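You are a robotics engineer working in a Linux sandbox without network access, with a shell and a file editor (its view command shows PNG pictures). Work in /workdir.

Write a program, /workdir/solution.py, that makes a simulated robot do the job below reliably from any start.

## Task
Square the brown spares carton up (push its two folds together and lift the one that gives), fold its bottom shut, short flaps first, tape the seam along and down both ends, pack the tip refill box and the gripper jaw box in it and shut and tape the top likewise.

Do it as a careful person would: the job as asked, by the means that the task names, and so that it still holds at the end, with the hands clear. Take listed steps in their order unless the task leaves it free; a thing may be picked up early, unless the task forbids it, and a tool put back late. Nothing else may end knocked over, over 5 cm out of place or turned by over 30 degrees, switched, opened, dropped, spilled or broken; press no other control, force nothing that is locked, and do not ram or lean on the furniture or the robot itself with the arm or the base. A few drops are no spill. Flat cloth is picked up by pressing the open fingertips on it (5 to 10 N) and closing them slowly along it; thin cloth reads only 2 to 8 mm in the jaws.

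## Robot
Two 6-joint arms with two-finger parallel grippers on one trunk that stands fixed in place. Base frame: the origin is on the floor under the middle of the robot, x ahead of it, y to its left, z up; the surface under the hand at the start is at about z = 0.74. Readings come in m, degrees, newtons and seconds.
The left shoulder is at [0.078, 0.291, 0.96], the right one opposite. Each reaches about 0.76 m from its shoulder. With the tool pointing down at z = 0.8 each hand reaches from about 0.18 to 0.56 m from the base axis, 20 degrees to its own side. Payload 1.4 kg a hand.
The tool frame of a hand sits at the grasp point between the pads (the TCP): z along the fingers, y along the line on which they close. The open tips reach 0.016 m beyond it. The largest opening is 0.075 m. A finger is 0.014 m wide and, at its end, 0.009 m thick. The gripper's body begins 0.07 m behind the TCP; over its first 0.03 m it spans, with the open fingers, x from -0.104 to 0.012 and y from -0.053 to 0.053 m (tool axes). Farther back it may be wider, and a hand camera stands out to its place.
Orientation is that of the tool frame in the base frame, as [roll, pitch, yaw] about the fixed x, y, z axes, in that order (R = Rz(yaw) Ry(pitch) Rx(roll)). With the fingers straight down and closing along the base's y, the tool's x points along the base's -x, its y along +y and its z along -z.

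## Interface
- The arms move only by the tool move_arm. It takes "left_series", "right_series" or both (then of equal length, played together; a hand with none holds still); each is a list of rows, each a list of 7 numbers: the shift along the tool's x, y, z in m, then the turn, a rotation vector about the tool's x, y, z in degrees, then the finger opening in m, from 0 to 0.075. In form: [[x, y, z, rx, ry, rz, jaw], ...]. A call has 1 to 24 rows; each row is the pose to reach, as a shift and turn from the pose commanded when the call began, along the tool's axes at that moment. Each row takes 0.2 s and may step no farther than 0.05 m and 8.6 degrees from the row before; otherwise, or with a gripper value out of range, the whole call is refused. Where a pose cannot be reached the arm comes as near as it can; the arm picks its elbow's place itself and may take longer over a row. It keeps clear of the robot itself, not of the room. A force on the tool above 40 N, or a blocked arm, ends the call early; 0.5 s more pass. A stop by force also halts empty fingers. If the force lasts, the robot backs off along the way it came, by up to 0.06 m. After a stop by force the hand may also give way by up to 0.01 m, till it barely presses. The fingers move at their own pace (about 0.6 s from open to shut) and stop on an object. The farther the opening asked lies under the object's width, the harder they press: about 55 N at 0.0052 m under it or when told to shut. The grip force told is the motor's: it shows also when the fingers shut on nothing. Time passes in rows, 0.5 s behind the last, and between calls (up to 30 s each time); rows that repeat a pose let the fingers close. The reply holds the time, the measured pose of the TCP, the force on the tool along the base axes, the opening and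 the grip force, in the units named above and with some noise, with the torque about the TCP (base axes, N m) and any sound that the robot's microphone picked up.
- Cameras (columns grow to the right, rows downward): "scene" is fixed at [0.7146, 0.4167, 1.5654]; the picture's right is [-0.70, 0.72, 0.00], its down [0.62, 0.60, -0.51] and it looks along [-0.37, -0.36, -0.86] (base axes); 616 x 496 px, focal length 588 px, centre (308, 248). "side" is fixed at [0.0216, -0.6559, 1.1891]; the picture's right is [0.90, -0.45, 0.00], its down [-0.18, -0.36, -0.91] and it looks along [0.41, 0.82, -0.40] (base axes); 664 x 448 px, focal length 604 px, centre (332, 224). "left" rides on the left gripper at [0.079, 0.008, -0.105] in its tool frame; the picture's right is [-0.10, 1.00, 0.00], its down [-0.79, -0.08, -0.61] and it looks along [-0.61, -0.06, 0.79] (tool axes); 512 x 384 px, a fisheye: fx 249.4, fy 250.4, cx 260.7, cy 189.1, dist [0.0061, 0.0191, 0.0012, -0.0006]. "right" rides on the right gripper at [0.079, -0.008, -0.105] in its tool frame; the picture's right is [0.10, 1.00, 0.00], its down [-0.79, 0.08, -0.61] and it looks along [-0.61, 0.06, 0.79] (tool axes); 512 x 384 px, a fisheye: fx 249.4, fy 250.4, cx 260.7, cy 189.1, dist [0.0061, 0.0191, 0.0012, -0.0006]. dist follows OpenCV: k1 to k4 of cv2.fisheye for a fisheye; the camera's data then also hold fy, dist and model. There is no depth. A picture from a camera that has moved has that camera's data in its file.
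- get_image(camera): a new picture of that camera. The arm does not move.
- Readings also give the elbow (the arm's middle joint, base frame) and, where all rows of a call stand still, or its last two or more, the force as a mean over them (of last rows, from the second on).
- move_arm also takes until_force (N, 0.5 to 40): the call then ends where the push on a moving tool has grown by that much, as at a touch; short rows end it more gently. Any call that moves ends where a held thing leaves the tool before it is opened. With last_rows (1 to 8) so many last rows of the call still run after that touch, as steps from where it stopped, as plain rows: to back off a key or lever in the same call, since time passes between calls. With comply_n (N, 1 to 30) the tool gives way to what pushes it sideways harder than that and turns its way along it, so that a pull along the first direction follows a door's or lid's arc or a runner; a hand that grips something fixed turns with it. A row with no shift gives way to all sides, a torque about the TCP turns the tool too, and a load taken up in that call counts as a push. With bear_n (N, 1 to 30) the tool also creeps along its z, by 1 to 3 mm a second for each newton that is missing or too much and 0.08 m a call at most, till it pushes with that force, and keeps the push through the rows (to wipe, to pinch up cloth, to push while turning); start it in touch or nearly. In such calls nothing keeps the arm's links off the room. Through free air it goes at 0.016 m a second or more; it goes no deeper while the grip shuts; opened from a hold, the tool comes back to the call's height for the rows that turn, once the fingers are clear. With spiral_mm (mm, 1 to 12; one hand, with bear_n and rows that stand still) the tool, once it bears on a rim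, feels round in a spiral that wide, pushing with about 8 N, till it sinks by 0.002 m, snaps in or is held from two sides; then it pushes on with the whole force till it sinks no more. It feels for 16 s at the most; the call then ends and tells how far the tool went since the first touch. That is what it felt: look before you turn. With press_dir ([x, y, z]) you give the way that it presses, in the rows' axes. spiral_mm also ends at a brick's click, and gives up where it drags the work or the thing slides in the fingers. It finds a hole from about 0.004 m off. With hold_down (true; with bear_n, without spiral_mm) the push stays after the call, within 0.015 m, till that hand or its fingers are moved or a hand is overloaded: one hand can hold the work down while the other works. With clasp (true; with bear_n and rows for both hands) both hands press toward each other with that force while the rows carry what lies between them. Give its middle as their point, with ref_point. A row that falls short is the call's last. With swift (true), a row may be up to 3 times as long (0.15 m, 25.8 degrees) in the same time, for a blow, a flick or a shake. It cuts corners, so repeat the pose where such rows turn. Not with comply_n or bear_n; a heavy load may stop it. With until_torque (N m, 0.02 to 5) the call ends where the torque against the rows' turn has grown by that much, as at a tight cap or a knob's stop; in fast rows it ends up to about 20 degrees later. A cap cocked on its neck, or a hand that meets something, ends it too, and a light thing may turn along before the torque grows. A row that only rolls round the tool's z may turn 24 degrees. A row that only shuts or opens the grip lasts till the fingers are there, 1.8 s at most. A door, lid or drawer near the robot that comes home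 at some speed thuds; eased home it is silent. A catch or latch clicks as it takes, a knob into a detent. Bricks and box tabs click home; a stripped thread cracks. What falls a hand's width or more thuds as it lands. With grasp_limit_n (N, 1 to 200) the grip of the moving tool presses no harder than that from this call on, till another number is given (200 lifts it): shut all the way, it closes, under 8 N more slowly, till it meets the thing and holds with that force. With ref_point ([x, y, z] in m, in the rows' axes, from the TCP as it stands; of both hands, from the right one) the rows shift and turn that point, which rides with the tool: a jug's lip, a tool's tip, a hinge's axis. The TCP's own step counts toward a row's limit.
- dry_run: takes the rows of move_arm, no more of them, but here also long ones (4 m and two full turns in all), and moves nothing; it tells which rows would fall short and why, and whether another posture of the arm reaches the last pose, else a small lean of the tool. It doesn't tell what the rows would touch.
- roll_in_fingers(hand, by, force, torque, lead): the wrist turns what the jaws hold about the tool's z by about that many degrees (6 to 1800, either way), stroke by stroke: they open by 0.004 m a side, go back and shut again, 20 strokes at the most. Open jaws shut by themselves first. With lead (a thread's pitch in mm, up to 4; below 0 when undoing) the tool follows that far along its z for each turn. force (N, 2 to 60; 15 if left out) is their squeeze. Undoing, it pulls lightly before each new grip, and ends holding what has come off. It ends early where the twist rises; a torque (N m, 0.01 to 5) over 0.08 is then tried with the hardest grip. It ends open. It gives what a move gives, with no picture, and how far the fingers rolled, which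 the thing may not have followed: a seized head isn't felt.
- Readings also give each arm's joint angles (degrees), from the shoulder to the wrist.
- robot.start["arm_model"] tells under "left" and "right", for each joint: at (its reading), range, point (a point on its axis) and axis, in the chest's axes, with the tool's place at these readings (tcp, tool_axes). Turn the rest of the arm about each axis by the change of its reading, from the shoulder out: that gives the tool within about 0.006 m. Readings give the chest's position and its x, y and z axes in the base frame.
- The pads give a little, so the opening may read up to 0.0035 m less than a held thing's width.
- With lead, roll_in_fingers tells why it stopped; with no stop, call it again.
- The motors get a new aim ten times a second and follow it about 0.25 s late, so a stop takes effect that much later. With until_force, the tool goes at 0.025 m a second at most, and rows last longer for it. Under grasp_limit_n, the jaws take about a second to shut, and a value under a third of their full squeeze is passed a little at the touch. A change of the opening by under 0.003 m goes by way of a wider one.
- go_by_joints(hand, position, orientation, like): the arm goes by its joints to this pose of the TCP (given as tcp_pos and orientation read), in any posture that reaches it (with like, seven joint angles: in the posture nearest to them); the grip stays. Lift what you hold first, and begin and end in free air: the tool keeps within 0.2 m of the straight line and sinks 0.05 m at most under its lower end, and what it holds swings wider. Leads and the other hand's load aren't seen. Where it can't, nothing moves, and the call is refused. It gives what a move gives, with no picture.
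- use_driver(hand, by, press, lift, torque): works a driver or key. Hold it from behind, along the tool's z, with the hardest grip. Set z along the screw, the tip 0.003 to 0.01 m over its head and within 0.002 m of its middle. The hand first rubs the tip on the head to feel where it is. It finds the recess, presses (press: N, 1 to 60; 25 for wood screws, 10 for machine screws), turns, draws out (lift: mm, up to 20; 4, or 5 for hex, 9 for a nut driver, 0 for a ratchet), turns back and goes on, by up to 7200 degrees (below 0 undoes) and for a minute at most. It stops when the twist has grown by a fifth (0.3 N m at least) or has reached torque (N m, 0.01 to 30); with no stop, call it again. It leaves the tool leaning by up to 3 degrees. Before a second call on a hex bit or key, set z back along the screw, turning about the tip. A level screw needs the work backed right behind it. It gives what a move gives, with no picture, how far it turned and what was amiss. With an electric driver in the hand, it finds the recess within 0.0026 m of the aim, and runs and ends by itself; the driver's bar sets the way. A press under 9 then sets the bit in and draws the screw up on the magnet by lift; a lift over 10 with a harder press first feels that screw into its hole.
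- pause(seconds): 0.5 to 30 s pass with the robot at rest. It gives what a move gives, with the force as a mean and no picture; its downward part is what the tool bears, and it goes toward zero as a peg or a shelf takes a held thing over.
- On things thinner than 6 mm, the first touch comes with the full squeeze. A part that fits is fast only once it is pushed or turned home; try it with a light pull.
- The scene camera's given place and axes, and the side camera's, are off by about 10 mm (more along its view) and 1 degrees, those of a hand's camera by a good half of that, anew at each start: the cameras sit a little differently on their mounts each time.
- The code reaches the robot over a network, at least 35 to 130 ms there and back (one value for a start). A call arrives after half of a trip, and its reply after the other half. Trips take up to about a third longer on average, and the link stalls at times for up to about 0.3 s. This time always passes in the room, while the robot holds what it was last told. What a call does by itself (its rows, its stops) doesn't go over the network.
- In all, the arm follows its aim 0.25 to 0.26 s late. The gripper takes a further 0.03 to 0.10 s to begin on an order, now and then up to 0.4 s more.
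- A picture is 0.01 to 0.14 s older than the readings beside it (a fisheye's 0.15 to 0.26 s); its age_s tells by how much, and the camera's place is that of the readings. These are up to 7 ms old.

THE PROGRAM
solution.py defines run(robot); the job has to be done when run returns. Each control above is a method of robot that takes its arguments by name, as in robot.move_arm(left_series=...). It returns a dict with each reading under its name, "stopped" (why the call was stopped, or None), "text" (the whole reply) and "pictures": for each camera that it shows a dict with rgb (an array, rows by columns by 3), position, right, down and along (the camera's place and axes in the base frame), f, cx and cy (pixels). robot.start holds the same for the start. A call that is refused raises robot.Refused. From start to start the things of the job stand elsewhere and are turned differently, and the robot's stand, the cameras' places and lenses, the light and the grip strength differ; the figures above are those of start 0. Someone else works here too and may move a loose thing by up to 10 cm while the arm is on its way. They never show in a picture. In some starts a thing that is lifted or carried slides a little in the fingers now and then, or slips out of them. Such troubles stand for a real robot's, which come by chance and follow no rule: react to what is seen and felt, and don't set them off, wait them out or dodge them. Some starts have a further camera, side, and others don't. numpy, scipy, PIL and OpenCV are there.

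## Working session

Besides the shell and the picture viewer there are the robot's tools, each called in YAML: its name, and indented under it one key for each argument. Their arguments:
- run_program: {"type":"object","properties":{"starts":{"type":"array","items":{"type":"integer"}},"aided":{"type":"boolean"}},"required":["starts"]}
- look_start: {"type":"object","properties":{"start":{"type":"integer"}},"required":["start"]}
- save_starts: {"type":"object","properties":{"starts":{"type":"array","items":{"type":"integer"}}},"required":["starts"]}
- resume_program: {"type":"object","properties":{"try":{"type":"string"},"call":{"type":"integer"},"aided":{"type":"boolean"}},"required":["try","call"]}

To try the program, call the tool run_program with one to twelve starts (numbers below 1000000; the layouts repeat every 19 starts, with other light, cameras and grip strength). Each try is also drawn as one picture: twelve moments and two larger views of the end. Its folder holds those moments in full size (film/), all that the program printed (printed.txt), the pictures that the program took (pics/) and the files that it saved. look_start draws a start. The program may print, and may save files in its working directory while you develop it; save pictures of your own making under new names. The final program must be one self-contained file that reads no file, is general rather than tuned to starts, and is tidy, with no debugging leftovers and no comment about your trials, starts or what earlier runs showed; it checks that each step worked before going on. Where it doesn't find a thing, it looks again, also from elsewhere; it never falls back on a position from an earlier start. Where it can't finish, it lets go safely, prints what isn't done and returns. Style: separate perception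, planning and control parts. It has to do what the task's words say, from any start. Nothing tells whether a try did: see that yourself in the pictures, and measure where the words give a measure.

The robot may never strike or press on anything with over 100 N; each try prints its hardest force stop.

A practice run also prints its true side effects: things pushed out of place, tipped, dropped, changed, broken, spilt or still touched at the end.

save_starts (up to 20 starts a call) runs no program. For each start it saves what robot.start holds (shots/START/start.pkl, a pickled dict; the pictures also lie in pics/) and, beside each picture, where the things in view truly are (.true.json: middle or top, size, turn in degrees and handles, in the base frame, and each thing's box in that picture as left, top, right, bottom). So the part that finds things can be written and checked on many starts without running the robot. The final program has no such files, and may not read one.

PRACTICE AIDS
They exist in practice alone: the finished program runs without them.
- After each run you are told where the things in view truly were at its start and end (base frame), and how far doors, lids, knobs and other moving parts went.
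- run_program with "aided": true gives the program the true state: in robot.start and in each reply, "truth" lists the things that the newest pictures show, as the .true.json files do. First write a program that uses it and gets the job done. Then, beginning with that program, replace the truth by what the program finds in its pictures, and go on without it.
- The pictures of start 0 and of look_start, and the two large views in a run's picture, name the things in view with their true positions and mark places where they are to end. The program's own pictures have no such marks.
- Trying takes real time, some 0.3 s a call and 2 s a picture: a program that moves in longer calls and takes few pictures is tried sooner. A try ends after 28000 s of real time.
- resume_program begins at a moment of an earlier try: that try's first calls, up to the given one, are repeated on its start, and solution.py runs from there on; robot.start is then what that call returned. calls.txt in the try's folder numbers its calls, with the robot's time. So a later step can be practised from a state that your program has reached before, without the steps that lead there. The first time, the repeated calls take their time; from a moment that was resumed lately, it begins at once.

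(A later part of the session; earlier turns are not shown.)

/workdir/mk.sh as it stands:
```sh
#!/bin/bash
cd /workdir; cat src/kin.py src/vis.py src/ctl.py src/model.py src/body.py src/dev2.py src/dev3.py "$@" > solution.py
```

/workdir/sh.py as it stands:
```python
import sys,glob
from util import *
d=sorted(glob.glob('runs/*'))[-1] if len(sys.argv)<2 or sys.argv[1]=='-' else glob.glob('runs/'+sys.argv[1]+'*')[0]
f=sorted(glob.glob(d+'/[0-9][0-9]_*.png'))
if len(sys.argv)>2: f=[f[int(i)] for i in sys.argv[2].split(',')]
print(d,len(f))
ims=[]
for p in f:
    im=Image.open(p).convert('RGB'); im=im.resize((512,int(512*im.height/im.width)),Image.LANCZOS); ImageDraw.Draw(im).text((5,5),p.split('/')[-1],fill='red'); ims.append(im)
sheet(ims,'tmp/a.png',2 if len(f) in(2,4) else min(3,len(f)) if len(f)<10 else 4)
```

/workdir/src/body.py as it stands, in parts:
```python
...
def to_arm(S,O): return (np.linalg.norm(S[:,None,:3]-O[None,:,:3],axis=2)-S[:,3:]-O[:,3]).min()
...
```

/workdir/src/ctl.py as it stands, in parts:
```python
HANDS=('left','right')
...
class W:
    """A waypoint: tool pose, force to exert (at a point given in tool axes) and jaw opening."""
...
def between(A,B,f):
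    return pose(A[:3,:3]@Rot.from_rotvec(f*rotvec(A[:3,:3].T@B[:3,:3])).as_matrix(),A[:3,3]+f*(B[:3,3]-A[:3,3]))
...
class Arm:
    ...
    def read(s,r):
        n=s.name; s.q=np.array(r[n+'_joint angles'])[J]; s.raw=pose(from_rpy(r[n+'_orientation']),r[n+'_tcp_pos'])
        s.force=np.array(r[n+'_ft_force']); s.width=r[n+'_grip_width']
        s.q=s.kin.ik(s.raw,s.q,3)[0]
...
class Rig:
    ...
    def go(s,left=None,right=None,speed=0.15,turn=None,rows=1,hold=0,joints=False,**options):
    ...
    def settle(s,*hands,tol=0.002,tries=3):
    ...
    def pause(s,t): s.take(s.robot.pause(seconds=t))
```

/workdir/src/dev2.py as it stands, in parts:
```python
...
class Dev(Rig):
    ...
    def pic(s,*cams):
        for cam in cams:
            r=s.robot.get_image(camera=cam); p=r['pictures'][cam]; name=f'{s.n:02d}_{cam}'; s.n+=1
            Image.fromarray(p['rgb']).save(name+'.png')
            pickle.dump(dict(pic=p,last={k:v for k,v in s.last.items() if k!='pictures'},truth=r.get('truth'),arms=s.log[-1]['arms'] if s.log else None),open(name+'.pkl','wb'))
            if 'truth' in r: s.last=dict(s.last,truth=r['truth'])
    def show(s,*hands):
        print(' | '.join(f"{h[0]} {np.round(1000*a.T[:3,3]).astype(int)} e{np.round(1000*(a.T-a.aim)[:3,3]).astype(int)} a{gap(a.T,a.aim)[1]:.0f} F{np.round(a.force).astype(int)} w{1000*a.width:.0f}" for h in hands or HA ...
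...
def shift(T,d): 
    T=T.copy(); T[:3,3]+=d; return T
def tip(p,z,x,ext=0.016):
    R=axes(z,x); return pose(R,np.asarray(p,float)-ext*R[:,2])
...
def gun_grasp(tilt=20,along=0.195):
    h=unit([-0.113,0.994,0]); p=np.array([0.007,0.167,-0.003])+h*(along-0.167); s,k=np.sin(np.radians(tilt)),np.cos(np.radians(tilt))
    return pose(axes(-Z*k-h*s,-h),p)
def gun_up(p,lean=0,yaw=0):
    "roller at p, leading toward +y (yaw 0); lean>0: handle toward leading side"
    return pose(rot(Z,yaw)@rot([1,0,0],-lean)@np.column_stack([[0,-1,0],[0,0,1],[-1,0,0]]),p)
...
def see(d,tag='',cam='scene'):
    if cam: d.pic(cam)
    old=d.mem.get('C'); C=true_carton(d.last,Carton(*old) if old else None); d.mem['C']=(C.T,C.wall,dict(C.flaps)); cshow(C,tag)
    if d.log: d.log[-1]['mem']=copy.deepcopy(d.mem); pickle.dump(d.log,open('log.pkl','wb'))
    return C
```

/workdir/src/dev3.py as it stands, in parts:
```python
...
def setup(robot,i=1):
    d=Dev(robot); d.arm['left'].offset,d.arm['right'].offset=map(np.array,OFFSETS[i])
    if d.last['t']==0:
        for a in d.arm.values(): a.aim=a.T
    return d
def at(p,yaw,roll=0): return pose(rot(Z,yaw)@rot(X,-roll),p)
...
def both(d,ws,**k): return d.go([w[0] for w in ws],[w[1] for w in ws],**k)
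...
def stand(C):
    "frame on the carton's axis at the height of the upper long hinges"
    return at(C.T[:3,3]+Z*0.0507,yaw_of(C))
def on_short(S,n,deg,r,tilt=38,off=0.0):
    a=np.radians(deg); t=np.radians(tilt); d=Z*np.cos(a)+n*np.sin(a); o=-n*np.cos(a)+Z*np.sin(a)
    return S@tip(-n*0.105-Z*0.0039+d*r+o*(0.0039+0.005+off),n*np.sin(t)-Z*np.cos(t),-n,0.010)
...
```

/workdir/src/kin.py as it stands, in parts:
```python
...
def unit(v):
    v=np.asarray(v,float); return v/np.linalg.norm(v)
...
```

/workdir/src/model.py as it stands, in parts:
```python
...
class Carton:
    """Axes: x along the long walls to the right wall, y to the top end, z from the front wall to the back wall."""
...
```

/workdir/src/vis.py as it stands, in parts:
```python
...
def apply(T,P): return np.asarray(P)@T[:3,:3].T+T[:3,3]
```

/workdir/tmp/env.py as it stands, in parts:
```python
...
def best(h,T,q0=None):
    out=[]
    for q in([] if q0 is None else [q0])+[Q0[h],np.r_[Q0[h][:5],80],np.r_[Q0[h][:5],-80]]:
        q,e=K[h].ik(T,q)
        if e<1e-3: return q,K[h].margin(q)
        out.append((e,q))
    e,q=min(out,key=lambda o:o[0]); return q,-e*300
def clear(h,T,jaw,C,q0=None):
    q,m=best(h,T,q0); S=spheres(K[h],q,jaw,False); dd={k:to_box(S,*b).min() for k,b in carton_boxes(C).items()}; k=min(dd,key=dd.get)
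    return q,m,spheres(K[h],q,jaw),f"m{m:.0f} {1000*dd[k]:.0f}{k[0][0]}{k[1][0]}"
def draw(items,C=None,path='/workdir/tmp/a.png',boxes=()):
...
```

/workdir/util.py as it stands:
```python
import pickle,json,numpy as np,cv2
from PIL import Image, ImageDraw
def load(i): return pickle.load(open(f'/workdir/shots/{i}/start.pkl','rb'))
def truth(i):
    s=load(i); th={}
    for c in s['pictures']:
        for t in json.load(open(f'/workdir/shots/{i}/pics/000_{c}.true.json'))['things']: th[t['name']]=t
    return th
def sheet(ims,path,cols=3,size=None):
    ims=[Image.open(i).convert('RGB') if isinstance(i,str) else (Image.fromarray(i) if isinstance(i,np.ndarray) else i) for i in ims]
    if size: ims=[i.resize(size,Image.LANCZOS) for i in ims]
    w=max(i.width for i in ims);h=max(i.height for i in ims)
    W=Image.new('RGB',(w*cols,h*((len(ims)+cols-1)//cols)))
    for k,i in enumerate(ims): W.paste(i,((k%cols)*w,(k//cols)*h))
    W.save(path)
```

resume_program:
  try: "runs/024_start1"
  call: 54
  aided: true

```text
start 1: the program ran to its end; ended at 125 s after 23 calls; force stops 0; side effects: spares back bottom is still touched; spares front bottom is still touched; picture: runs/026_start1/film.png
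truly, at the start (base frame, m): brown spares carton middle [0.455, 0.088, 0.742], turned -106.0 degrees; tip refill box middle [0.516, 0.347, 0.761], turned 1.0 degrees; brown spares carton inside top [0.412, 0.1, 0.813], turned -106.0 degrees; gripper jaw box middle [0.578, -0.242, 0.758], turned -132.0 degrees; blue tape gun middle [0.38, -0.329, 0.769], turned -82.0 degrees; brown spares carton right wall middle [0.407, -0.081, 0.744], turned to 2.0 degrees (shut 90.0, open 0.0); brown spares carton right bottom flap middle [0.328, -0.058, 0.744], turned to -0.0 degrees (shut 90.0, open 0.0); brown spares carton right top flap middle [0.486, -0.103, 0.744], turned to -0.0 degrees (shut 90.0, open 0.0); brown spares carton back wall middle [0.417, -0.047, 0.751], turned to 178.0 degrees (shut 90.0, open 0.0); brown spares carton back bottom flap middle [0.334, -0.023, 0.751], turned to 0.0 degrees (shut 90.0, open 0.0); brown spares carton left bottom flap middle [0.385, 0.144, 0.748], turned to 0.0 degrees (shut 90.0, open 0.0)
truly, at the end (base frame, m): brown spares carton middle [0.311, 0.0, 0.86], turned -96.0 degrees; tip refill box middle [0.516, 0.347, 0.761], turned 1.0 degrees; brown spares carton inside top [0.382, -0.008, 0.904], turned -96.0 degrees; gripper jaw box middle [0.578, -0.242, 0.758], turned -132.0 degrees; brown spares carton front bottom flap middle [0.326, -0.002, 0.943], turned to 24.8 degrees (shut 90.0, open 0.0); brown spares carton back bottom flap middle [0.442, -0.014, 0.943], turned to 19.6 degrees (shut 90.0, open 0.0); brown spares carton left bottom flap middle [0.391, 0.063, 0.911], turned to 81.7 degrees (shut 90.0, open 0.0); brown spares carton right bottom flap middle [0.375, -0.079, 0.91], turned to 83.4 degrees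 (shut 90.0, open 0.0); brown spares carton back wall middle [0.454, -0.015, 0.859], turned to 89.7 degrees (shut 90.0, open 0.0); brown spares carton left wall middle [0.394, 0.098, 0.859], turned to 90.3 degrees (shut 90.0, open 0.0); brown spares carton right wall middle [0.371, -0.114, 0.859], turned to 90.3 degrees (shut 90.0, open 0.0); brown spares carton front top flap middle [0.302, 0.001, 0.774], turned to -13.4 degrees (shut 90.0, open 0.0); brown spares carton back top flap middle [0.443, -0.014, 0.774], turned to 16.8 degrees (shut 90.0, open 0.0); brown spares carton left top flap middle [0.394, 0.099, 0.777], turned to 0.0 degrees (shut 90.0, open 0.0); brown spares carton right top flap middle [0.37, -0.114, 0.777], turned to -0.0 degrees (shut 90.0, open 0.0); leaflet middle [0.739, 0.114, 0.873], turned -89.0 degrees
truly, parts that move: brown spares carton right wall turns from 90 (shut) to 0 (open) degrees: 2 at the start, 2 to 91 on the way, 90.3 at the end; brown spares carton right bottom flap turns from 90 (shut) to 0 (open) degrees: -0 at the start, -0 to 136.3 on the way, 83.4 at the end; brown spares carton right top flap turns from 90 (shut) to 0 (open) degrees: -0 at the start, -0 to -0 on the way, -0 at the end; brown spares carton back wall turns from 90 (shut) to 0 (open) degrees: 178 at the start, 89 to 178 on the way, 89.7 at the end; brown spares carton back bottom flap turns from 90 (shut) to 0 (open) degrees: 0 at the start, -0.3 to 19.6 on the way, 19.6 at the end; brown spares carton left bottom flap turns from 90 (shut) to 0 (open) degrees: 0 at the start, 0 to 133.8 on the way, 81.7 at the end; brown spares carton left wall turns from 90 (shut) to 0 (open) degrees: 88.8 at the start, 87.2 to 91 on the way, 90.3 at the end; brown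 spares carton left top flap turns from 90 (shut) to 0 (open) degrees: 0 at the start, 0 to 0 on the way, 0 at the end
stand [355   1 861] yaw-89 uz-0.00 v[ 0.  0. -1.] wall89 B:f0,r-0,b0,l0 T:f0,r-0,b0,l0
l [355  61 928] e[0 3 3] a1 F[-2  3  2] w0 | r [359 -60 931] e[ 4 -4  7] a2 F[-1 -2  3] w0
at90 [358   3 861] yaw-89 uz0.00 v[-0. -0. -1.] wall87 B:f-0,r85,b-0,l85 T:f-0,r-0,b2,l0
l [359  59 893] e[ 4 -9  7] a2 F[-2  0  2] w0 | r [361 -56 894] e[5 9 8] a2 F[-2  0  2] w0
at135 [358   3 861] yaw-89 uz0.00 v[ 0. -0. -1.] wall87 B:f-0,r124,b-0,l121 T:f-0,r-0,b2,l0
l [360  65 884] e[  6 -11   7] a3 F[-2  0  2] w0 | r [362 -62 886] e[ 7 12  9] a4 F[-2  1  1] w0
at150 [358   3 861] yaw-89 uz0.00 v[ 0. -0. -1.] wall87 B:f-0,r135,b-0,l132 T:f-0,r-0,b2,l0
rest [358   3 861] yaw-89 uz0.00 v[ 0. -0. -1.] wall87 B:f-0,r82,b-0,l80 T:f-0,r-0,b2,l0
ready [359   3 862] yaw-89 uz0.00 v[-0.01 -0.   -1.  ] wall87 B:f-0,r82,b-0,l80 T:f0,r-0,b1,l0
l [276  24 972] e[-6 -4 -5] a2 F[-4  2  0] w0 | r [437 -29 974] e[11 -4 -2] a2 F[ 5 -1  0] w0
10 [357  -1 861] yaw-93 uz-0.00 v[ 0.  0. -1.] wall89 B:f4,r82,b5,l80 T:f0,r-0,b1,l0
l [283  24 971] e[-10  -4  -3] a3 F[-4  2  0] w0 | r [435 -30 974] e[19 -4 -1] a4 F[ 6 -1  1] w0
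20 [360  -3 861] yaw-95 uz-0.00 v[-0.  0. -1.] wall91 B:f6,r82,b8,l80 T:f0,r-0,b1,l0
l [293  22 970] e[-13  -6   1] a4 F[-6  5  4] w0 | r [432 -32 974] e[30 -6  5] a7 F[ 7 -1  1] w0
35 [362  -4 861] yaw-97 uz-0.00 v[ 0. -0. -1.] wall91 B:f13,r82,b11,l80 T:f0,r-0,b1,l0
l [304  21 967] e[-18  -7  10] a5 F[-10   6   8] w0 | r [427 -33 974] e[40 -7 16] a10 F[ 7 -2  4] w0
55 [365  -5 861] yaw-97 uz-0.00 v[-0.  0. -1.] wall90 B:f21,r82,b16,l80 T:f-2,r-0,b3,l0
l [315  20 962] e[-16  -9  20] a5 F[-10  10  14] w0 | r [435 -33 972] e[58 -7 31] a15 F[10 -4  6] w0
75 [374  -6 860] yaw-96 uz0.00 v[ 0. -0. -1.] wall90 B:f22,r83,b18,l81 T:f-10,r-0,b10,l0
l [324  19 957] e[-11 -10  29] a6 F[-11  12  17] w0 | r [442 -32 969] e[68 -6 40] a18 F[10 -5  7] w0
90 [382  -8 859] yaw-96 uz-0.00 v[-0.  0. -1.] wall90 B:f25,r83,b20,l82 T:f-13,r-0,b17,l0
```

```bash
cd /workdir; sed -n 58,68p runs/026_start1/calls.txt; cat > exp14.py <<'E'
RESUME='026_start1'
def run(robot):
    d=setup(robot); L,R=d.arm['left'],d.arm['right']
    C=see(d,'stand',None); S=stand(C)
    P=lambda deg,N=0:[W(on_short(S,n,deg,0.058-0.006*deg/150,np.interp(deg,(0,90,150),(55,40,20))),N*(S[:3,:3]@(n*np.cos(np.radians(deg))-Z*np.sin(np.radians(deg)))),jaw=0) for n in(X,-X)]
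    for a,N in((150,2),(160,3),(165,6)):
        both(d,[P(a,N)],speed=0.05); d.show(); see(d,a,None)
    d.pause(30); see(d,'held')
    both(d,[P(a) for a in (120,90,60)],speed=0.1); see(d,'rest',None)
    for t in(2,5,20): d.pause(t); see(d,t)
E
./mk.sh exp14.py
```

```text
58 92.0 s move_arm
59 92.9 s move_arm
60 93.8 s move_arm
61 94.7 s move_arm
62 98.2 s move_arm
63 98.4 s get_image
64 100.5 s move_arm
65 101.8 s move_arm
66 101.9 s get_image
67 112.9 s pause
68 115.0 s move_arm
```

resume_program:
  try: "runs/026_start1"
  call: 64
  aided: true

```text
start 1: the program ran to its end; ended at 168 s after 12 calls; force stops 0; side effects: none; picture: runs/027_start1/film.png
truly, at the start (base frame, m): brown spares carton middle [0.455, 0.088, 0.742], turned -106.0 degrees; tip refill box middle [0.516, 0.347, 0.761], turned 1.0 degrees; brown spares carton inside top [0.412, 0.1, 0.813], turned -106.0 degrees; gripper jaw box middle [0.578, -0.242, 0.758], turned -132.0 degrees; blue tape gun middle [0.38, -0.329, 0.769], turned -82.0 degrees; brown spares carton right wall middle [0.407, -0.081, 0.744], turned to 2.0 degrees (shut 90.0, open 0.0); brown spares carton right bottom flap middle [0.328, -0.058, 0.744], turned to -0.0 degrees (shut 90.0, open 0.0); brown spares carton right top flap middle [0.486, -0.103, 0.744], turned to -0.0 degrees (shut 90.0, open 0.0); brown spares carton back wall middle [0.417, -0.047, 0.751], turned to 178.0 degrees (shut 90.0, open 0.0); brown spares carton back bottom flap middle [0.334, -0.023, 0.751], turned to 0.0 degrees (shut 90.0, open 0.0); brown spares carton left bottom flap middle [0.385, 0.144, 0.748], turned to 0.0 degrees (shut 90.0, open 0.0)
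truly, at the end (base frame, m): brown spares carton middle [0.284, 0.007, 0.861], turned -90.0 degrees; tip refill box middle [0.516, 0.347, 0.761], turned 1.0 degrees; brown spares carton inside top [0.356, 0.007, 0.906], turned -90.0 degrees; gripper jaw box middle [0.578, -0.242, 0.758], turned -132.0 degrees; brown spares carton right bottom flap middle [0.358, -0.067, 0.904], turned to 97.4 degrees (shut 90.0, open 0.0); brown spares carton left bottom flap middle [0.354, 0.075, 0.904], turned to 97.2 degrees (shut 90.0, open 0.0); brown spares carton right wall middle [0.357, -0.103, 0.861], turned to 87.4 degrees (shut 90.0, open 0.0); brown spares carton front bottom flap middle [0.284, 0.007, 0.948], turned to -0.3 degrees (shut 90.0, open 0.0); brown spares carton left wall middle [0.355, 0.111, 0.861], turned to 87.4 degrees (shut 90.0, open 0.0); brown spares carton back bottom flap middle [0.428, 0.001, 0.948], turned to -0.4 degrees (shut 90.0, open 0.0); brown spares carton back wall middle [0.428, 0.001, 0.861], turned to 92.6 degrees (shut 90.0, open 0.0); brown spares carton right top flap middle [0.356, -0.103, 0.779], turned to -0.0 degrees (shut 90.0, open 0.0); brown spares carton left top flap middle [0.355, 0.111, 0.779], turned to 0.0 degrees (shut 90.0, open 0.0); brown spares carton back top flap middle [0.427, 0.001, 0.775], turned to 1.2 degrees (shut 90.0, open 0.0); brown spares carton front top flap middle [0.284, 0.007, 0.775], turned to -0.3 degrees (shut 90.0, open 0.0); blue tape gun middle [0.38, -0.329, 0.769], turned -82.0 degrees
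truly, parts that move: brown spares carton right wall turns from 90 (shut) to 0 (open) degrees: 2 at the start, 2 to 88.8 on the way, 87.4 at the end; brown spares carton right bottom flap turns from 90 (shut) to 0 (open) degrees: -0 at the start, -0 to 160.6 on the way, 97.4 at the end; brown spares carton right top flap turns from 90 (shut) to 0 (open) degrees: -0 at the start, -0 to -0 on the way, -0 at the end; brown spares carton back wall turns from 90 (shut) to 0 (open) degrees: 178 at the start, 91.2 to 178 on the way, 92.6 at the end; brown spares carton back bottom flap turns from 90 (shut) to 0 (open) degrees: 0 at the start, -0.4 to 0 on the way, -0.4 at the end; brown spares carton left bottom flap turns from 90 (shut) to 0 (open) degrees: 0 at the start, 0 to 160.4 on the way, 97.2 at the end; brown spares carton left wall turns from 90 (shut) to 0 (open) degrees: 88.8 at the start, 87.2 to 88.8 on the way, 87.4 at the end; brown spares carton left top flap turns from 90 (shut) to 0 (open) degrees: 0 at the start, 0 to 0 on the way, 0 at the end
stand [359   4 861] yaw-89 uz-0.00 v[-0. -0. -1.] wall87 B:f-0,r124,b-0,l120 T:f-0,r-0,b2,l0
l [359  76 878] e[ 1 -2  1] a1 F[-2  0  1] w0 | r [359 -71 879] e[0 1 2] a1 F[-2  1  0] w0
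150 [358   4 861] yaw-90 uz-0.00 v[ 0.  0. -1.] wall87 B:f-0,r147,b-0,l144 T:f-0,r-0,b2,l0
l [357  87 870] e[-1  2 -2] a1 F[ 0 -3  3] w0 | r [358 -82 872] e[-1 -3  0] a1 F[0 3 3] w0
160 [358   4 861] yaw-90 uz0.00 v[ 0. -0. -1.] wall87 B:f-0,r158,b-0,l157 T:f-0,r-0,b2,l0
l [358  91 867] e[ 0  1 -2] a1 F[ 1 -8  3] w0 | r [358 -85 871] e[-1 -2  1] a0 F[1 8 4] w0
165 [359   4 861] yaw-89 uz0.00 v[ 0. -0. -1.] wall87 B:f-0,r161,b-0,l160 T:f-0,r-0,b2,l0
held [359   4 861] yaw-90 uz0.00 v[ 0. -0. -1.] wall87 B:f-0,r160,b-0,l160 T:f-1,r-0,b2,l0
rest [356   4 861] yaw-90 uz0.00 v[-0. -0. -1.] wall87 B:f-0,r97,b-0,l97 T:f-0,r-0,b1,l0
2 [356   4 861] yaw-90 uz0.00 v[-0. -0. -1.] wall87 B:f-0,r97,b-0,l97 T:f-0,r-0,b1,l0
5 [356   4 861] yaw-90 uz0.00 v[-0. -0. -1.] wall87 B:f-0,r97,b-0,l97 T:f-0,r-0,b1,l0
20 [356   4 861] yaw-90 uz0.00 v[-0. -0. -1.] wall87 B:f-0,r97,b-0,l97 T:f-0,r-0,b1,l0
```

```bash
cd /workdir
cat > tmp/scan5.py <<'E'
exec(open('/workdir/tmp/env.py').read())
for z in(0.861,0.795):
 for x,y in((0.34,0),(0.38,0),(0.38,-0.06)):
  row=''
  for yaw in(-150,-135,-120,-90,-60,-45,-30,-15):
    C=Carton(at([x,y,z],yaw,90)); S=stand(C); C.flaps.update({('bottom','left'):160,('bottom','right'):160})
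    o=[clear(h,on_short(S,n,160,0.052,20),0,C) for h,n in zip(HANDS,(X,-X))]; row+=f" {yaw}:{o[0][1]:.0f}/{o[1][1]:.0f}/{1000*to_arm(o[0][2],o[1][2]):.0f}"
  print(z,x,y,row)
E
python3 tmp/scan5.py; cat tmp/scan2.py; cat exp5.py exp6.py
```

```text
0.861 0.34 0  -150:1/56/31 -135:16/54/31 -120:30/55/31 -90:47/47/31 -60:55/30/31 -45:54/16/31 -30:56/1/31 -15:51/-13/23
0.861 0.38 0  -150:-2/55/22 -135:13/56/31 -120:24/54/31 -90:43/43/31 -60:54/24/31 -45:56/13/31 -30:55/-2/30 -15:51/-29/19
0.861 0.38 -0.06  -150:-12/52/25 -135:7/52/31 -120:21/54/31 -90:41/42/31 -60:52/20/31 -45:53/5/31 -30:51/-9/25 -15:45/-22/17
0.795 0.34 0  -150:1/49/31 -135:16/47/31 -120:31/48/31 -90:58/58/31 -60:48/31/31 -45:47/16/31 -30:49/1/31 -15:54/-13/23
0.795 0.38 0  -150:-2/56/30 -135:13/54/31 -120:28/56/31 -90:56/56/31 -60:56/28/31 -45:54/13/31 -30:56/-2/30 -15:60/-16/21
0.795 0.38 -0.06  -150:4/45/31 -135:19/45/31 -120:33/48/31 -90:54/53/31 -60:65/20/31 -45:66/5/31 -30:64/-9/25 -15:58/-23/16
exec(open('/workdir/tmp/env.py').read())
def hand(c,yaw,sg,beta,rho,cam):
    u=rot(Z,yaw)@[1,0,0]; v=np.cross(Z,u); r=-Z*np.cos(np.radians(rho))+v*np.sin(np.radians(rho)); b=np.radians(beta)
    return tip(np.array(c)-sg*0.109*u,sg*u*np.cos(b)+r*np.sin(b),cam*(sg*u*np.sin(b)-r*np.cos(b)))
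for h,sg in(('left',1),('right',-1)):
  for yaw in(-90,-60,-35):
    for beta in(20,35,50):
      for cam in(1,-1):
        print(h,yaw,beta,cam,end=': '); q=None
        for rho in(90,67,45,22,0,-22,-45,-67,-90):
            q,m=best(h,hand((0.37,0.02,0.86),yaw,sg,beta,rho,cam),q); print(f'{m:4.0f}',end='')
        print()
RESUME='014_start1'
def run(robot):
    d=Dev(robot); g=gun_grasp(); d.arm['right'].load=(4.3,apply(inv(g),[0.035,0.125,0])); at=inv(g)[:3,3]
    d.anchor('right'); d.show('right')
    U=lambda y,z,lean=10: gun_up([0.44,y,0.7525+0.012+z],lean)@g
    d.go(right=U(0.0,0.03)); d.show('right')
    d.go(right=W(U(0.0,0),-6*Z,at=at),speed=0.04); d.show('right'); d.pic('scene')
    for y in(0.04,0.08,0.12):
        d.go(right=W(U(y,0),-6*Z,at=at),speed=0.04); d.show('right'); gstate(d.last)
    d.pic('scene')
    d.go(right=U(0.12,0.04),speed=0.04); d.show('right'); d.pic('scene'); gstate(d.last); cstate(d.last)
def look(p,dist,z,x):
    "tool pose whose camera sees p at dist, along a ray 25 deg from tool z toward -x"
    R=axes(z,x); ray=R@unit([-0.25,0,0.97]); return pose(R,np.asarray(p)-ray*dist-R@[0.079,0,-0.105])
def run(robot):
    d=Dev(robot); t=tr(robot.start); G=pose(p=np.array(t['blue tape gun']['centre'])+[-0.031,-0.147,0]); g=gun_grasp(); at=inv(g)[:3,3]
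    p=G[:3,3]+[0.01,0.02,0.02]
    d.go(down(0.2,0.45,1.0,yaw=45),look(p,0.16,[0,-0.25,-1],[0,1,0])@np.eye(4) if 0 else look(p,0.16,[0,-0.25,-1],[0,-1,0])); d.pic('right')
    d.go(right=look(p,0.17,[0.6,-0.25,-1],[0,-1,0])); d.pic('right')
    d.go(right=look(p,0.17,[-0.5,-0.25,-1],[0,-1,0])); d.pic('right')
    d.go(right=W(shift(G@g,0.08*Z),jaw=0.05)); d.go(right=G@g,speed=0.08); d.settle('right')
    d.go(right=W(jaw=0.0),rows=5); d.arm['right'].load=(4.3,apply(inv(g),[0.035,0.125,0]))
    U=lambda y,z,lean=10: gun_up([0.44,y,0.7525+0.012+z],lean)@g
    d.go(right=[shift(G@g,[0.05,0,0.1]),shift(G@g,[0.1,0.05,0.2]),U(-0.07,0.04)]); d.show('right')
    for lean,N,ys in((10,16,(-0.07,-0.02)),(-35,8,(-0.02,0.03)),(50,8,(-0.09,-0.04)),(10,8,(0.02,-0.05))):
        d.go(right=U(ys[0],0.02,lean)); d.show('right')
        d.go(right=W(U(ys[0],0,lean),-N*Z,at=at),speed=0.04); d.show('right')
        d.go(right=W(U(ys[1],0,lean),-N*Z,at=at),speed=0.04); d.show('right')
        d.go(right=U(ys[1],0.03,lean),speed=0.05); d.show('right'); d.pic('scene'); cstate(d.last)
```

```bash
cd /workdir && cat >> src/dev3.py <<'E'
def gun_on(S,du,dz,lean):
    "S: frame on top of the carton; the gun leads toward -u"
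    return S@gun_up([du,0,dz],lean,90)
E
cat > tmp/scan6.py <<'E'
exec(open('/workdir/tmp/env.py').read())
path=[(0.135,-0.05,-20),(0.1215,0.0125,-10),(0,0.0125,15),(-0.1215,0.0125,35),(-0.1215,-0.05,35),(-0.1215,-0.05,0)]
for tilt in(0,20,40):
 for yaw in(-75,-60,-45,-30):
  for x,y in((0.36,0.0),(0.40,0),(0.40,-0.06)):
    row=''
    for top in(0.916,0.849):
        S=at([x,y,top],yaw); q=None; ms=[]
        for p in path:
            q,m=best('right',gun_on(S,*p)@gun_grasp(tilt),q); ms.append(m)
        row+=' '+str(np.round(ms).astype(int))
    print(tilt,yaw,x,y,row)
E
python3 tmp/scan6.py
```

```text
0 -75 0.36 0.0  [20 35 35 21 21 29] [10 22 35 21 21 29]
0 -75 0.4 0  [26 40 41 26 26 35] [18 28 41 26 26 35]
0 -75 0.4 -0.06  [25 37 46 27 27 38] [17 25 39 27 27 30]
0 -60 0.36 0.0  [31 41 49 32 32 45] [22 29 38 32 31 29]
0 -60 0.4 0  [39 48 52 37 37 47] [24 36 42 37 32 30]
0 -60 0.4 -0.06  [39 46 43 38 38 39] [24 34 32 37 24 27]
0 -45 0.36 0.0  [43 51 43 43 37 37] [26 40 31 36 21 27]
0 -45 0.4 0  [44 55 47 49 37 40] [29 44 36 36 22 27]
0 -45 0.4 -0.06  [39 45 39 45 34 30] [29 44 27 33 15 21]
0 -30 0.36 0.0  [35 40 40 40 31 29] [32 40 28 31 13 20]
0 -30 0.4 0  [35 39 45 40 32 33] [35 39 33 31 13 24]
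0 -30 0.4 -0.06  [27 31 38 30 20 25] [27 31 26 19  9 15]
20 -75 0.36 0.0  [39 57 33 -8 -3 35] [26 42 33 -3 16 35]
20 -75 0.4 0  [45 62 38 -8 -3 39] [34 47 38 -2 19 39]
20 -75 0.4 -0.06  [45 60 42 20 20 42] [33 45 42 20 20 42]
20 -60 0.36 0.0  [51 64 48 23 23 48] [40 49 48 23 23 48]
20 -60 0.4 0  [59 70 53 27 27 53] [48 56 53 27 27 53]
20 -60 0.4 -0.06  [51 64 59 28 28 57] [49 54 52 28 28 48]
20 -45 0.36 0.0  [48 59 65 32 32 58] [48 59 51 32 32 46]
20 -45 0.4 0  [47 57 69 37 37 61] [47 57 55 37 37 49]
20 -45 0.4 -0.06  [40 49 60 37 37 50] [40 49 45 37 37 38]
20 -30 0.36 0.0  [37 45 60 42 42 49] [37 45 46 42 42 37]
20 -30 0.4 0  [36 44 64 49 49 53] [36 44 50 49 41 41]
20 -30 0.4 -0.06  [30 37 58 49 37 45] [30 37 43 37 28 32]
40 -75 0.36 0.0  [ 59  42   9 -26 -21  27] [ 48  57  30 -21 -17  44]
40 -75 0.4 0  [ 60  42  10 -27 -22  28] [ 56  58  33 -24 -17  46]
40 -75 0.4 -0.06  [ 57  42  25 -18 -12  39] [ 56  57  42 -12  -8  53]
40 -60 0.36 0.0  [ 55  42  31 -14  -8  43] [63 57 48 -7 -3 56]
40 -60 0.4 0  [ 54  40  33 -12  -7  44] [62 56 50 -7 -2 60]
40 -60 0.4 -0.06  [49 39 39 -3 20 50] [56 55 55 21 29 63]
40 -45 0.36 0.0  [45 36 43 14 31 52] [53 52 58 31 31 67]
40 -45 0.4 0  [40 31 44 24 33 53] [53 49 60 33 33 68]
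40 -45 0.4 -0.06  [34 29 47 34 34 55] [48 46 62 34 34 61]
40 -30 0.36 0.0  [25 22 48 36 36 56] [43 42 63 36 36 59]
40 -30 0.4 0  [-4 -3 49 41 41 57] [33 35 64 41 41 63]
40 -30 0.4 -0.06  [-4 -2 49 41 41 56] [26 32 64 41 41 53]
```

```bash
cd /workdir && sed -n 64,70p runs/027_start1/calls.txt; cat >> src/dev3.py <<'E'
def slant(p,out,tilt,ext=0.010):
    "finger end at p, hand leaning toward out by tilt, camera outermost"
    out=unit(out); t=np.radians(tilt); return tip(p,-out*np.sin(t)-Z*np.cos(t),out,ext)
def long_point(S,n,deg,r,du=0,off=0):
    a=np.radians(deg); return apply(S,X*du-n*0.07+(Z*np.cos(a)+n*np.sin(a))*r+(Z*np.sin(a)-n*np.cos(a))*(0.0039+0.006+off))
def hold_both(S,deg,du=-0.05,r=0.047,tilt=48,off=0):
    a=np.radians(deg); v=0.07-r*np.sin(a)+0.008*np.cos(a)
    return slant(apply(S,[du,0,r*np.cos(a)+0.009*np.sin(a)+off]),-S[:3,0],tilt),2*v-0.009
E
cat > exp15.py <<'E'
RESUME='027_start1'
def run(robot):
    d=setup(robot); L,R=d.arm['left'],d.arm['right']
    C=see(d,'stand',None); S=stand(C)
    P=lambda S,deg,N=0:[W(on_short(S,n,deg,0.058-0.006*deg/150,np.interp(deg,(0,90,150),(45,35,20))),N*(S[:3,:3]@(n*np.cos(np.radians(deg))-Z*np.sin(np.radians(deg)))),jaw=0) for n in(X,-X)]
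    S1=at([0.39,-0.02,S[2,3]+0.002],-45)
    both(d,[P(between(S,S1,f),165,6) for f in np.linspace(0,1,5)],speed=0.06,turn=3); d.show(); C=see(d,'turned',None); S=stand(C)
    both(d,[P(S1,a) for a in (150,120,90)],speed=0.1)
    Q=lambda deg,off=0,r=0.058,tilt=48:[W(slant(long_point(S,n,deg,r-0.008*deg/90,du,off),out,t)) for n,du,out,t in((-Y,-0.01,[-0.2,1,0],tilt),(Y,0.01,[-0.2,-1,0],tilt))]
    both(d,[[W(shift(w.T,0.08*Z)) for w in P(S1,90)]]); C=see(d,'free'); S=stand(C); both(d,[Q(0,0.02,0.10)],joints=True); both(d,[Q(0,0.015)]); d.settle(*HANDS)
    for a in((10,20,30),(45,60),(75,90)):
        both(d,[Q(b) for b in a],speed=0.04); d.show(); see(d,a,'side' if a[-1]==90 else None)
    d.pause(5); both(d,[Q(b) for b in(70,50,30)],speed=0.08); d.go(right=[shift(R.aim,[0,-0.08,0.05]),slant([0.36,-0.25,1.0],-Y,10)]); C=see(d,'rest'); S=stand(C)
    T,j=hold_both(S,50,off=0.03); d.go(W(T,jaw=j),joints=True); d.settle('left')
    d.go([W(T,jaw=j) for a in(50,60,70,80,90) for T,j in[hold_both(S,a)]],speed=0.04); d.go(W(L.aim,-6*Z),speed=0.04); d.show(); see(d,'held','side'); d.pic('scene')
E
./mk.sh exp15.py; python3 mock.py 1 027_start1 $(sed -n 67p runs/027_start1/calls.txt | cut -d' ' -f2) | grep -v 'yaw-\|^l '
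cat > tmp/scan7.py <<'E'
exec(open('/workdir/tmp/env.py').read())
C=Carton(at([0.39,-0.02,0.861],-45,90)); S=stand(C); C.flaps.update({('bottom','left'):97,('bottom','right'):97})
for ol,orr in(([-0.2,1,0],[-0.2,-1,0]),([0,1,0],[0,-1,0]),([-0.4,1,0],[0,-1,0])):
  for deg in(0,45,90):
    C.flaps.update({('bottom','front'):deg,('bottom','back'):deg})
    o=[clear(h,slant(long_point(S,n,deg,0.055,du),out,48),0,C) for h,n,du,out in(('left',-Y,-0.01,ol),('right',Y,0.01,orr))]; print(deg,o[0][3],o[1][3],round(to_arm(o[0][2],o[1][2]),3),o[0][0].round(),o[1][0].round())
T,j=hold_both(S,90); print(clear('left',T,j,C)[::3],j)
E
python3 tmp/scan7.py
```

```text
64 100.5 s move_arm
65 102.2 s move_arm
66 103.1 s move_arm
67 104.0 s move_arm
68 134.7 s pause
69 134.8 s get_image
70 137.6 s move_arm
out of reach right 0.052 [  26.   49.   46.   86.   56. -112.]
out of reach right 0.176 [  26.   53.   16.   86.   55. -111.]
mock ok 19 133.7
0 m50 -3bb m51 -1bf 0.107 [ 24.  18.  93.  37.  52. -44.] [ 24.  -5. 119.  33.  53. -43.]
45 m54 9bb m52 12bf 0.037 [ 29.  15. 100.  29.  56. -38.] [ 27.   4. 113.  29.  54. -40.]
90 m56 9bb m53 9bf 0.003 [ 33.  15. 108.  19.  58. -35.] [ 28.  10. 114.  21.  55. -39.]
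0 m38 -2bb m43 -2bf 0.111 [ 22.  24.  83.  50.  47. -59.] [ 22.   1. 111.  45.  47. -59.]
45 m47 11bb m46 11bf 0.046 [ 28.  20.  91.  41.  49. -52.] [ 25.   9. 105.  41.  48. -55.]
90 m48 9bb m46 9bf 0.006 [ 31.  20. 100.  30.  50. -48.] [ 26.  15. 106.  33.  48. -54.]
0 m58 -3bb m43 -2bf 0.095 [ 25.  14. 100.  28.  60. -32.] [ 22.   1. 111.  45.  47. -59.]
45 m62 7bb m46 11bf 0.03 [ 32.  11. 105.  22.  64. -26.] [ 25.   9. 105.  41.  48. -55.]
90 m62 9bb m46 9bf 0.004 [ 35.  12. 113.  12.  66. -24.] [ 26.  15. 106.  33.  48. -54.]
(array([ 43.705,   0.611, 127.298,   4.092,  89.041,  -0.86 ]), 'm48 8bf') 0.03700000000000001
```

```bash
cd /workdir && sed -i 's/(0,90,150),(45,35,20)/(0,90,150),(20,18,20)/; s/(-Y,-0.01,/(-Y,-0.025,/; s/(Y,0.01,/(Y,0.025,/; s/shift(w.T,0.08\*Z)/shift(w.T,0.05*Z)/' exp15.py && ./mk.sh exp15.py; python3 mock.py 1 027_start1 104.0 | grep -v 'yaw-\|^l '
```

```text
out of reach right 0.068 [  32.   45.   39.   86.   71. -103.]
mock ok 19 132.7
```

```bash
cd /workdir && python3 - <<'E'
s=open('exp15.py').read()
s=s.replace("both(d,[[W(shift(w.T,0.05*Z)) for w in P(S1,90)]]);","both(d,[[slant(apply(S1,[k*0.085,0,0.025]),k*S1[:3,0],12) for k in(-1,1)],[slant(apply(S1,[k*0.085,0,0.10]),[-0.1,-k,0],30) for k in(-1,1)]],joints=True);")
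open('exp15.py','w').write(s)
E
./mk.sh exp15.py; python3 mock.py 1 027_start1 104.0 | grep -v 'yaw-\|^l '
```

```text
out of reach right 0.007 [ 24.  31.  55.  76.  63. -56.]
mock ok 19 133.7
```

```bash
cd /workdir && sed -i 's/\[k\*0.085,0,0.025\]),k\*S1\[:3,0\],12)/[k*0.085,0,0.015]),k*S1[:3,0],9)/' exp15.py && ./mk.sh exp15.py; python3 mock.py 1 027_start1 104.0 | grep -v 'yaw-\|^l '
```

```text
mock ok 19 134.1
```

resume_program:
  try: "runs/027_start1"
  call: 67
  aided: true

```text
start 1: the program ran to its end; ended at 144 s after 28 calls; force stops 0; side effects: spares back bottom is still touched; spares front bottom is still touched; picture: runs/028_start1/film.png
truly, at the start (base frame, m): brown spares carton middle [0.455, 0.088, 0.742], turned -106.0 degrees; tip refill box middle [0.516, 0.347, 0.761], turned 1.0 degrees; brown spares carton inside top [0.412, 0.1, 0.813], turned -106.0 degrees; gripper jaw box middle [0.578, -0.242, 0.758], turned -132.0 degrees; blue tape gun middle [0.38, -0.329, 0.769], turned -82.0 degrees; brown spares carton right wall middle [0.407, -0.081, 0.744], turned to 2.0 degrees (shut 90.0, open 0.0); brown spares carton right bottom flap middle [0.328, -0.058, 0.744], turned to -0.0 degrees (shut 90.0, open 0.0); brown spares carton right top flap middle [0.486, -0.103, 0.744], turned to -0.0 degrees (shut 90.0, open 0.0); brown spares carton back wall middle [0.417, -0.047, 0.751], turned to 178.0 degrees (shut 90.0, open 0.0); brown spares carton back bottom flap middle [0.334, -0.023, 0.751], turned to 0.0 degrees (shut 90.0, open 0.0); brown spares carton left bottom flap middle [0.385, 0.144, 0.748], turned to 0.0 degrees (shut 90.0, open 0.0)
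truly, at the end (base frame, m): brown spares carton middle [0.345, -0.015, 0.861], turned -45.0 degrees; tip refill box middle [0.516, 0.347, 0.761], turned 1.0 degrees; brown spares carton inside top [0.396, 0.036, 0.906], turned -45.0 degrees; gripper jaw box middle [0.578, -0.242, 0.758], turned -132.0 degrees; brown spares carton front bottom flap middle [0.358, -0.002, 0.943], turned to 30.5 degrees (shut 90.0, open 0.0); brown spares carton back bottom flap middle [0.436, 0.068, 0.941], turned to 35.4 degrees (shut 90.0, open 0.0); brown spares carton left bottom flap middle [0.346, 0.083, 0.905], turned to 94.6 degrees (shut 90.0, open 0.0); brown spares carton right bottom flap middle [0.45, -0.015, 0.905], turned to 94.5 degrees (shut 90.0, open 0.0); brown spares carton back wall middle [0.451, 0.083, 0.861], turned to 92.8 degrees (shut 90.0, open 0.0); brown spares carton left wall middle [0.322, 0.109, 0.861], turned to 87.2 degrees (shut 90.0, open 0.0); brown spares carton right wall middle [0.474, -0.041, 0.861], turned to 87.2 degrees (shut 90.0, open 0.0); brown spares carton front top flap middle [0.345, -0.015, 0.775], turned to 0.5 degrees (shut 90.0, open 0.0); brown spares carton back top flap middle [0.448, 0.08, 0.775], turned to 5.7 degrees (shut 90.0, open 0.0); brown spares carton left top flap middle [0.322, 0.109, 0.779], turned to 0.0 degrees (shut 90.0, open 0.0); brown spares carton right top flap middle [0.474, -0.041, 0.779], turned to -0.0 degrees (shut 90.0, open 0.0); blue tape gun middle [0.38, -0.329, 0.769], turned -82.0 degrees
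truly, parts that move: brown spares carton right wall turns from 90 (shut) to 0 (open) degrees: 2 at the start, 2 to 88.8 on the way, 87.2 at the end; brown spares carton right bottom flap turns from 90 (shut) to 0 (open) degrees: -0 at the start, -0 to 161.4 on the way, 94.5 at the end; brown spares carton right top flap turns from 90 (shut) to 0 (open) degrees: -0 at the start, -0 to -0 on the way, -0 at the end; brown spares carton back wall turns from 90 (shut) to 0 (open) degrees: 178 at the start, 91.2 to 178 on the way, 92.8 at the end; brown spares carton back bottom flap turns from 90 (shut) to 0 (open) degrees: 0 at the start, -1.2 to 35.4 on the way, 35.4 at the end; brown spares carton left bottom flap turns from 90 (shut) to 0 (open) degrees: 0 at the start, 0 to 160.3 on the way, 94.6 at the end; brown spares carton left wall turns from 90 (shut) to 0 (open) degrees: 87.3 at the start, 87.2 to 88.8 on the way, 87.2 at the end; brown spares carton front bottom flap turns from 90 (shut) to 0 (open) degrees: -0.3 at the start, -1 to 71.1 on the way, 30.5 at the end
stand [359   3 861] yaw-89 uz-0.00 v[-0.  0. -1.] wall87 B:f-0,r161,b-0,l160 T:f-0,r-0,b2,l0
l [328  42 867] e[ 0  1 -5] a1 F[ 3 -3 -1] w0 | r [450 -81 868] e[-1  0 -4] a0 F[-8  4 -2] w0
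turned [389 -20 862] yaw-44 uz0.01 v[ 0.   -0.01 -1.  ] wall89 B:f-0,r160,b-0,l160 T:f-0,r-0,b-0,l0
STOP 
['left hand out of reach, approached as far as the arm can: row 4 (row 4: the arm would meet the other arm; short by 0.007 m and 0.0 degrees)', 'right hand out of reach, approached as far as the arm can: row 4 (row 4: the arm would meet the other arm; short by 0.012 m and 1.0 degrees)']
STOP stopped in row 1 (left hand): the arm was blocked (hand on the other arm); the commanded pose is now the measured one
['left hand out of reach, approached as far as the arm can: row 1 (row 1: the arm would meet the other arm; short by 0.005 m and 3.0 degrees)', 'right hand out of reach, approached as far as the arm can: row 1 (row 1: the arm would meet the other arm; short by 0.018 m and 3.0 degrees)']
free [387 -21 861] yaw-45 uz-0.00 v[-0.  0. -1.] wall89 B:f-0,r147,b-0,l132 T:f-0,r-0,b-0,l0
l [430  53 992] e[27 13 21] a8 F[4 5 6] w0 | r [362 -94 973] e[ -5 -12   1] a4 F[-4 -7  5] w0
(10, 20, 30) [397  -9 861] yaw-64 uz-0.00 v[-0. -0. -1.] wall87 B:f22,r95,b14,l95 T:f-0,r-0,b7,l0
l [406  28 977] e[17  3 23] a6 F[2 0 2] w0 | r [385 -77 959] e[  3 -10   6] a3 F[-2 -4  4] w0
(45, 60) [402   1 861] yaw-62 uz0.00 v[ 0.  0. -1.] wall87 B:f48,r95,b34,l95 T:f-2,r-0,b5,l0
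l [394  29 929] e[12 11  0] a4 F[2 4 2] w0 | r [396 -58 944] e[ 7  2 15] a3 F[-1 -4  7] w0
(75, 90) [397  17 861] yaw-55 uz0.00 v[ 0.  0. -1.] wall87 B:f70,r95,b17,l95 T:f2,r-0,b1,l0
rest [397  17 861] yaw-55 uz-0.00 v[ 0.  0. -1.] wall87 B:f40,r95,b17,l95 T:f2,r-0,b1,l0
l [383  51 959] e[ 19 -13  32] a8 F[-4  2 14] w36 | r [ 356 -255 1010] e[-4 -3  0] a1 F[-1  0 -1] w0
held [398  34 861] yaw-45 uz-0.00 v[-0. -0. -1.] wall87 B:f31,r94,b35,l95 T:f0,r-0,b6,l0
```

```bash
cd /workdir && python3 sh.py; sed -n 68,82p runs/028_start1/calls.txt
```

```text
runs/028_start1 5
68 108.3 s move_arm
69 109.8 s move_arm
70 111.1 s move_arm
71 111.6 s get_image
72 115.2 s move_arm
73 116.4 s move_arm
74 117.4 s move_arm
75 118.3 s move_arm
76 119.2 s move_arm
77 121.7 s move_arm
78 123.2 s move_arm
79 124.7 s move_arm
80 124.9 s get_image
81 130.8 s pause
82 132.8 s move_arm
```

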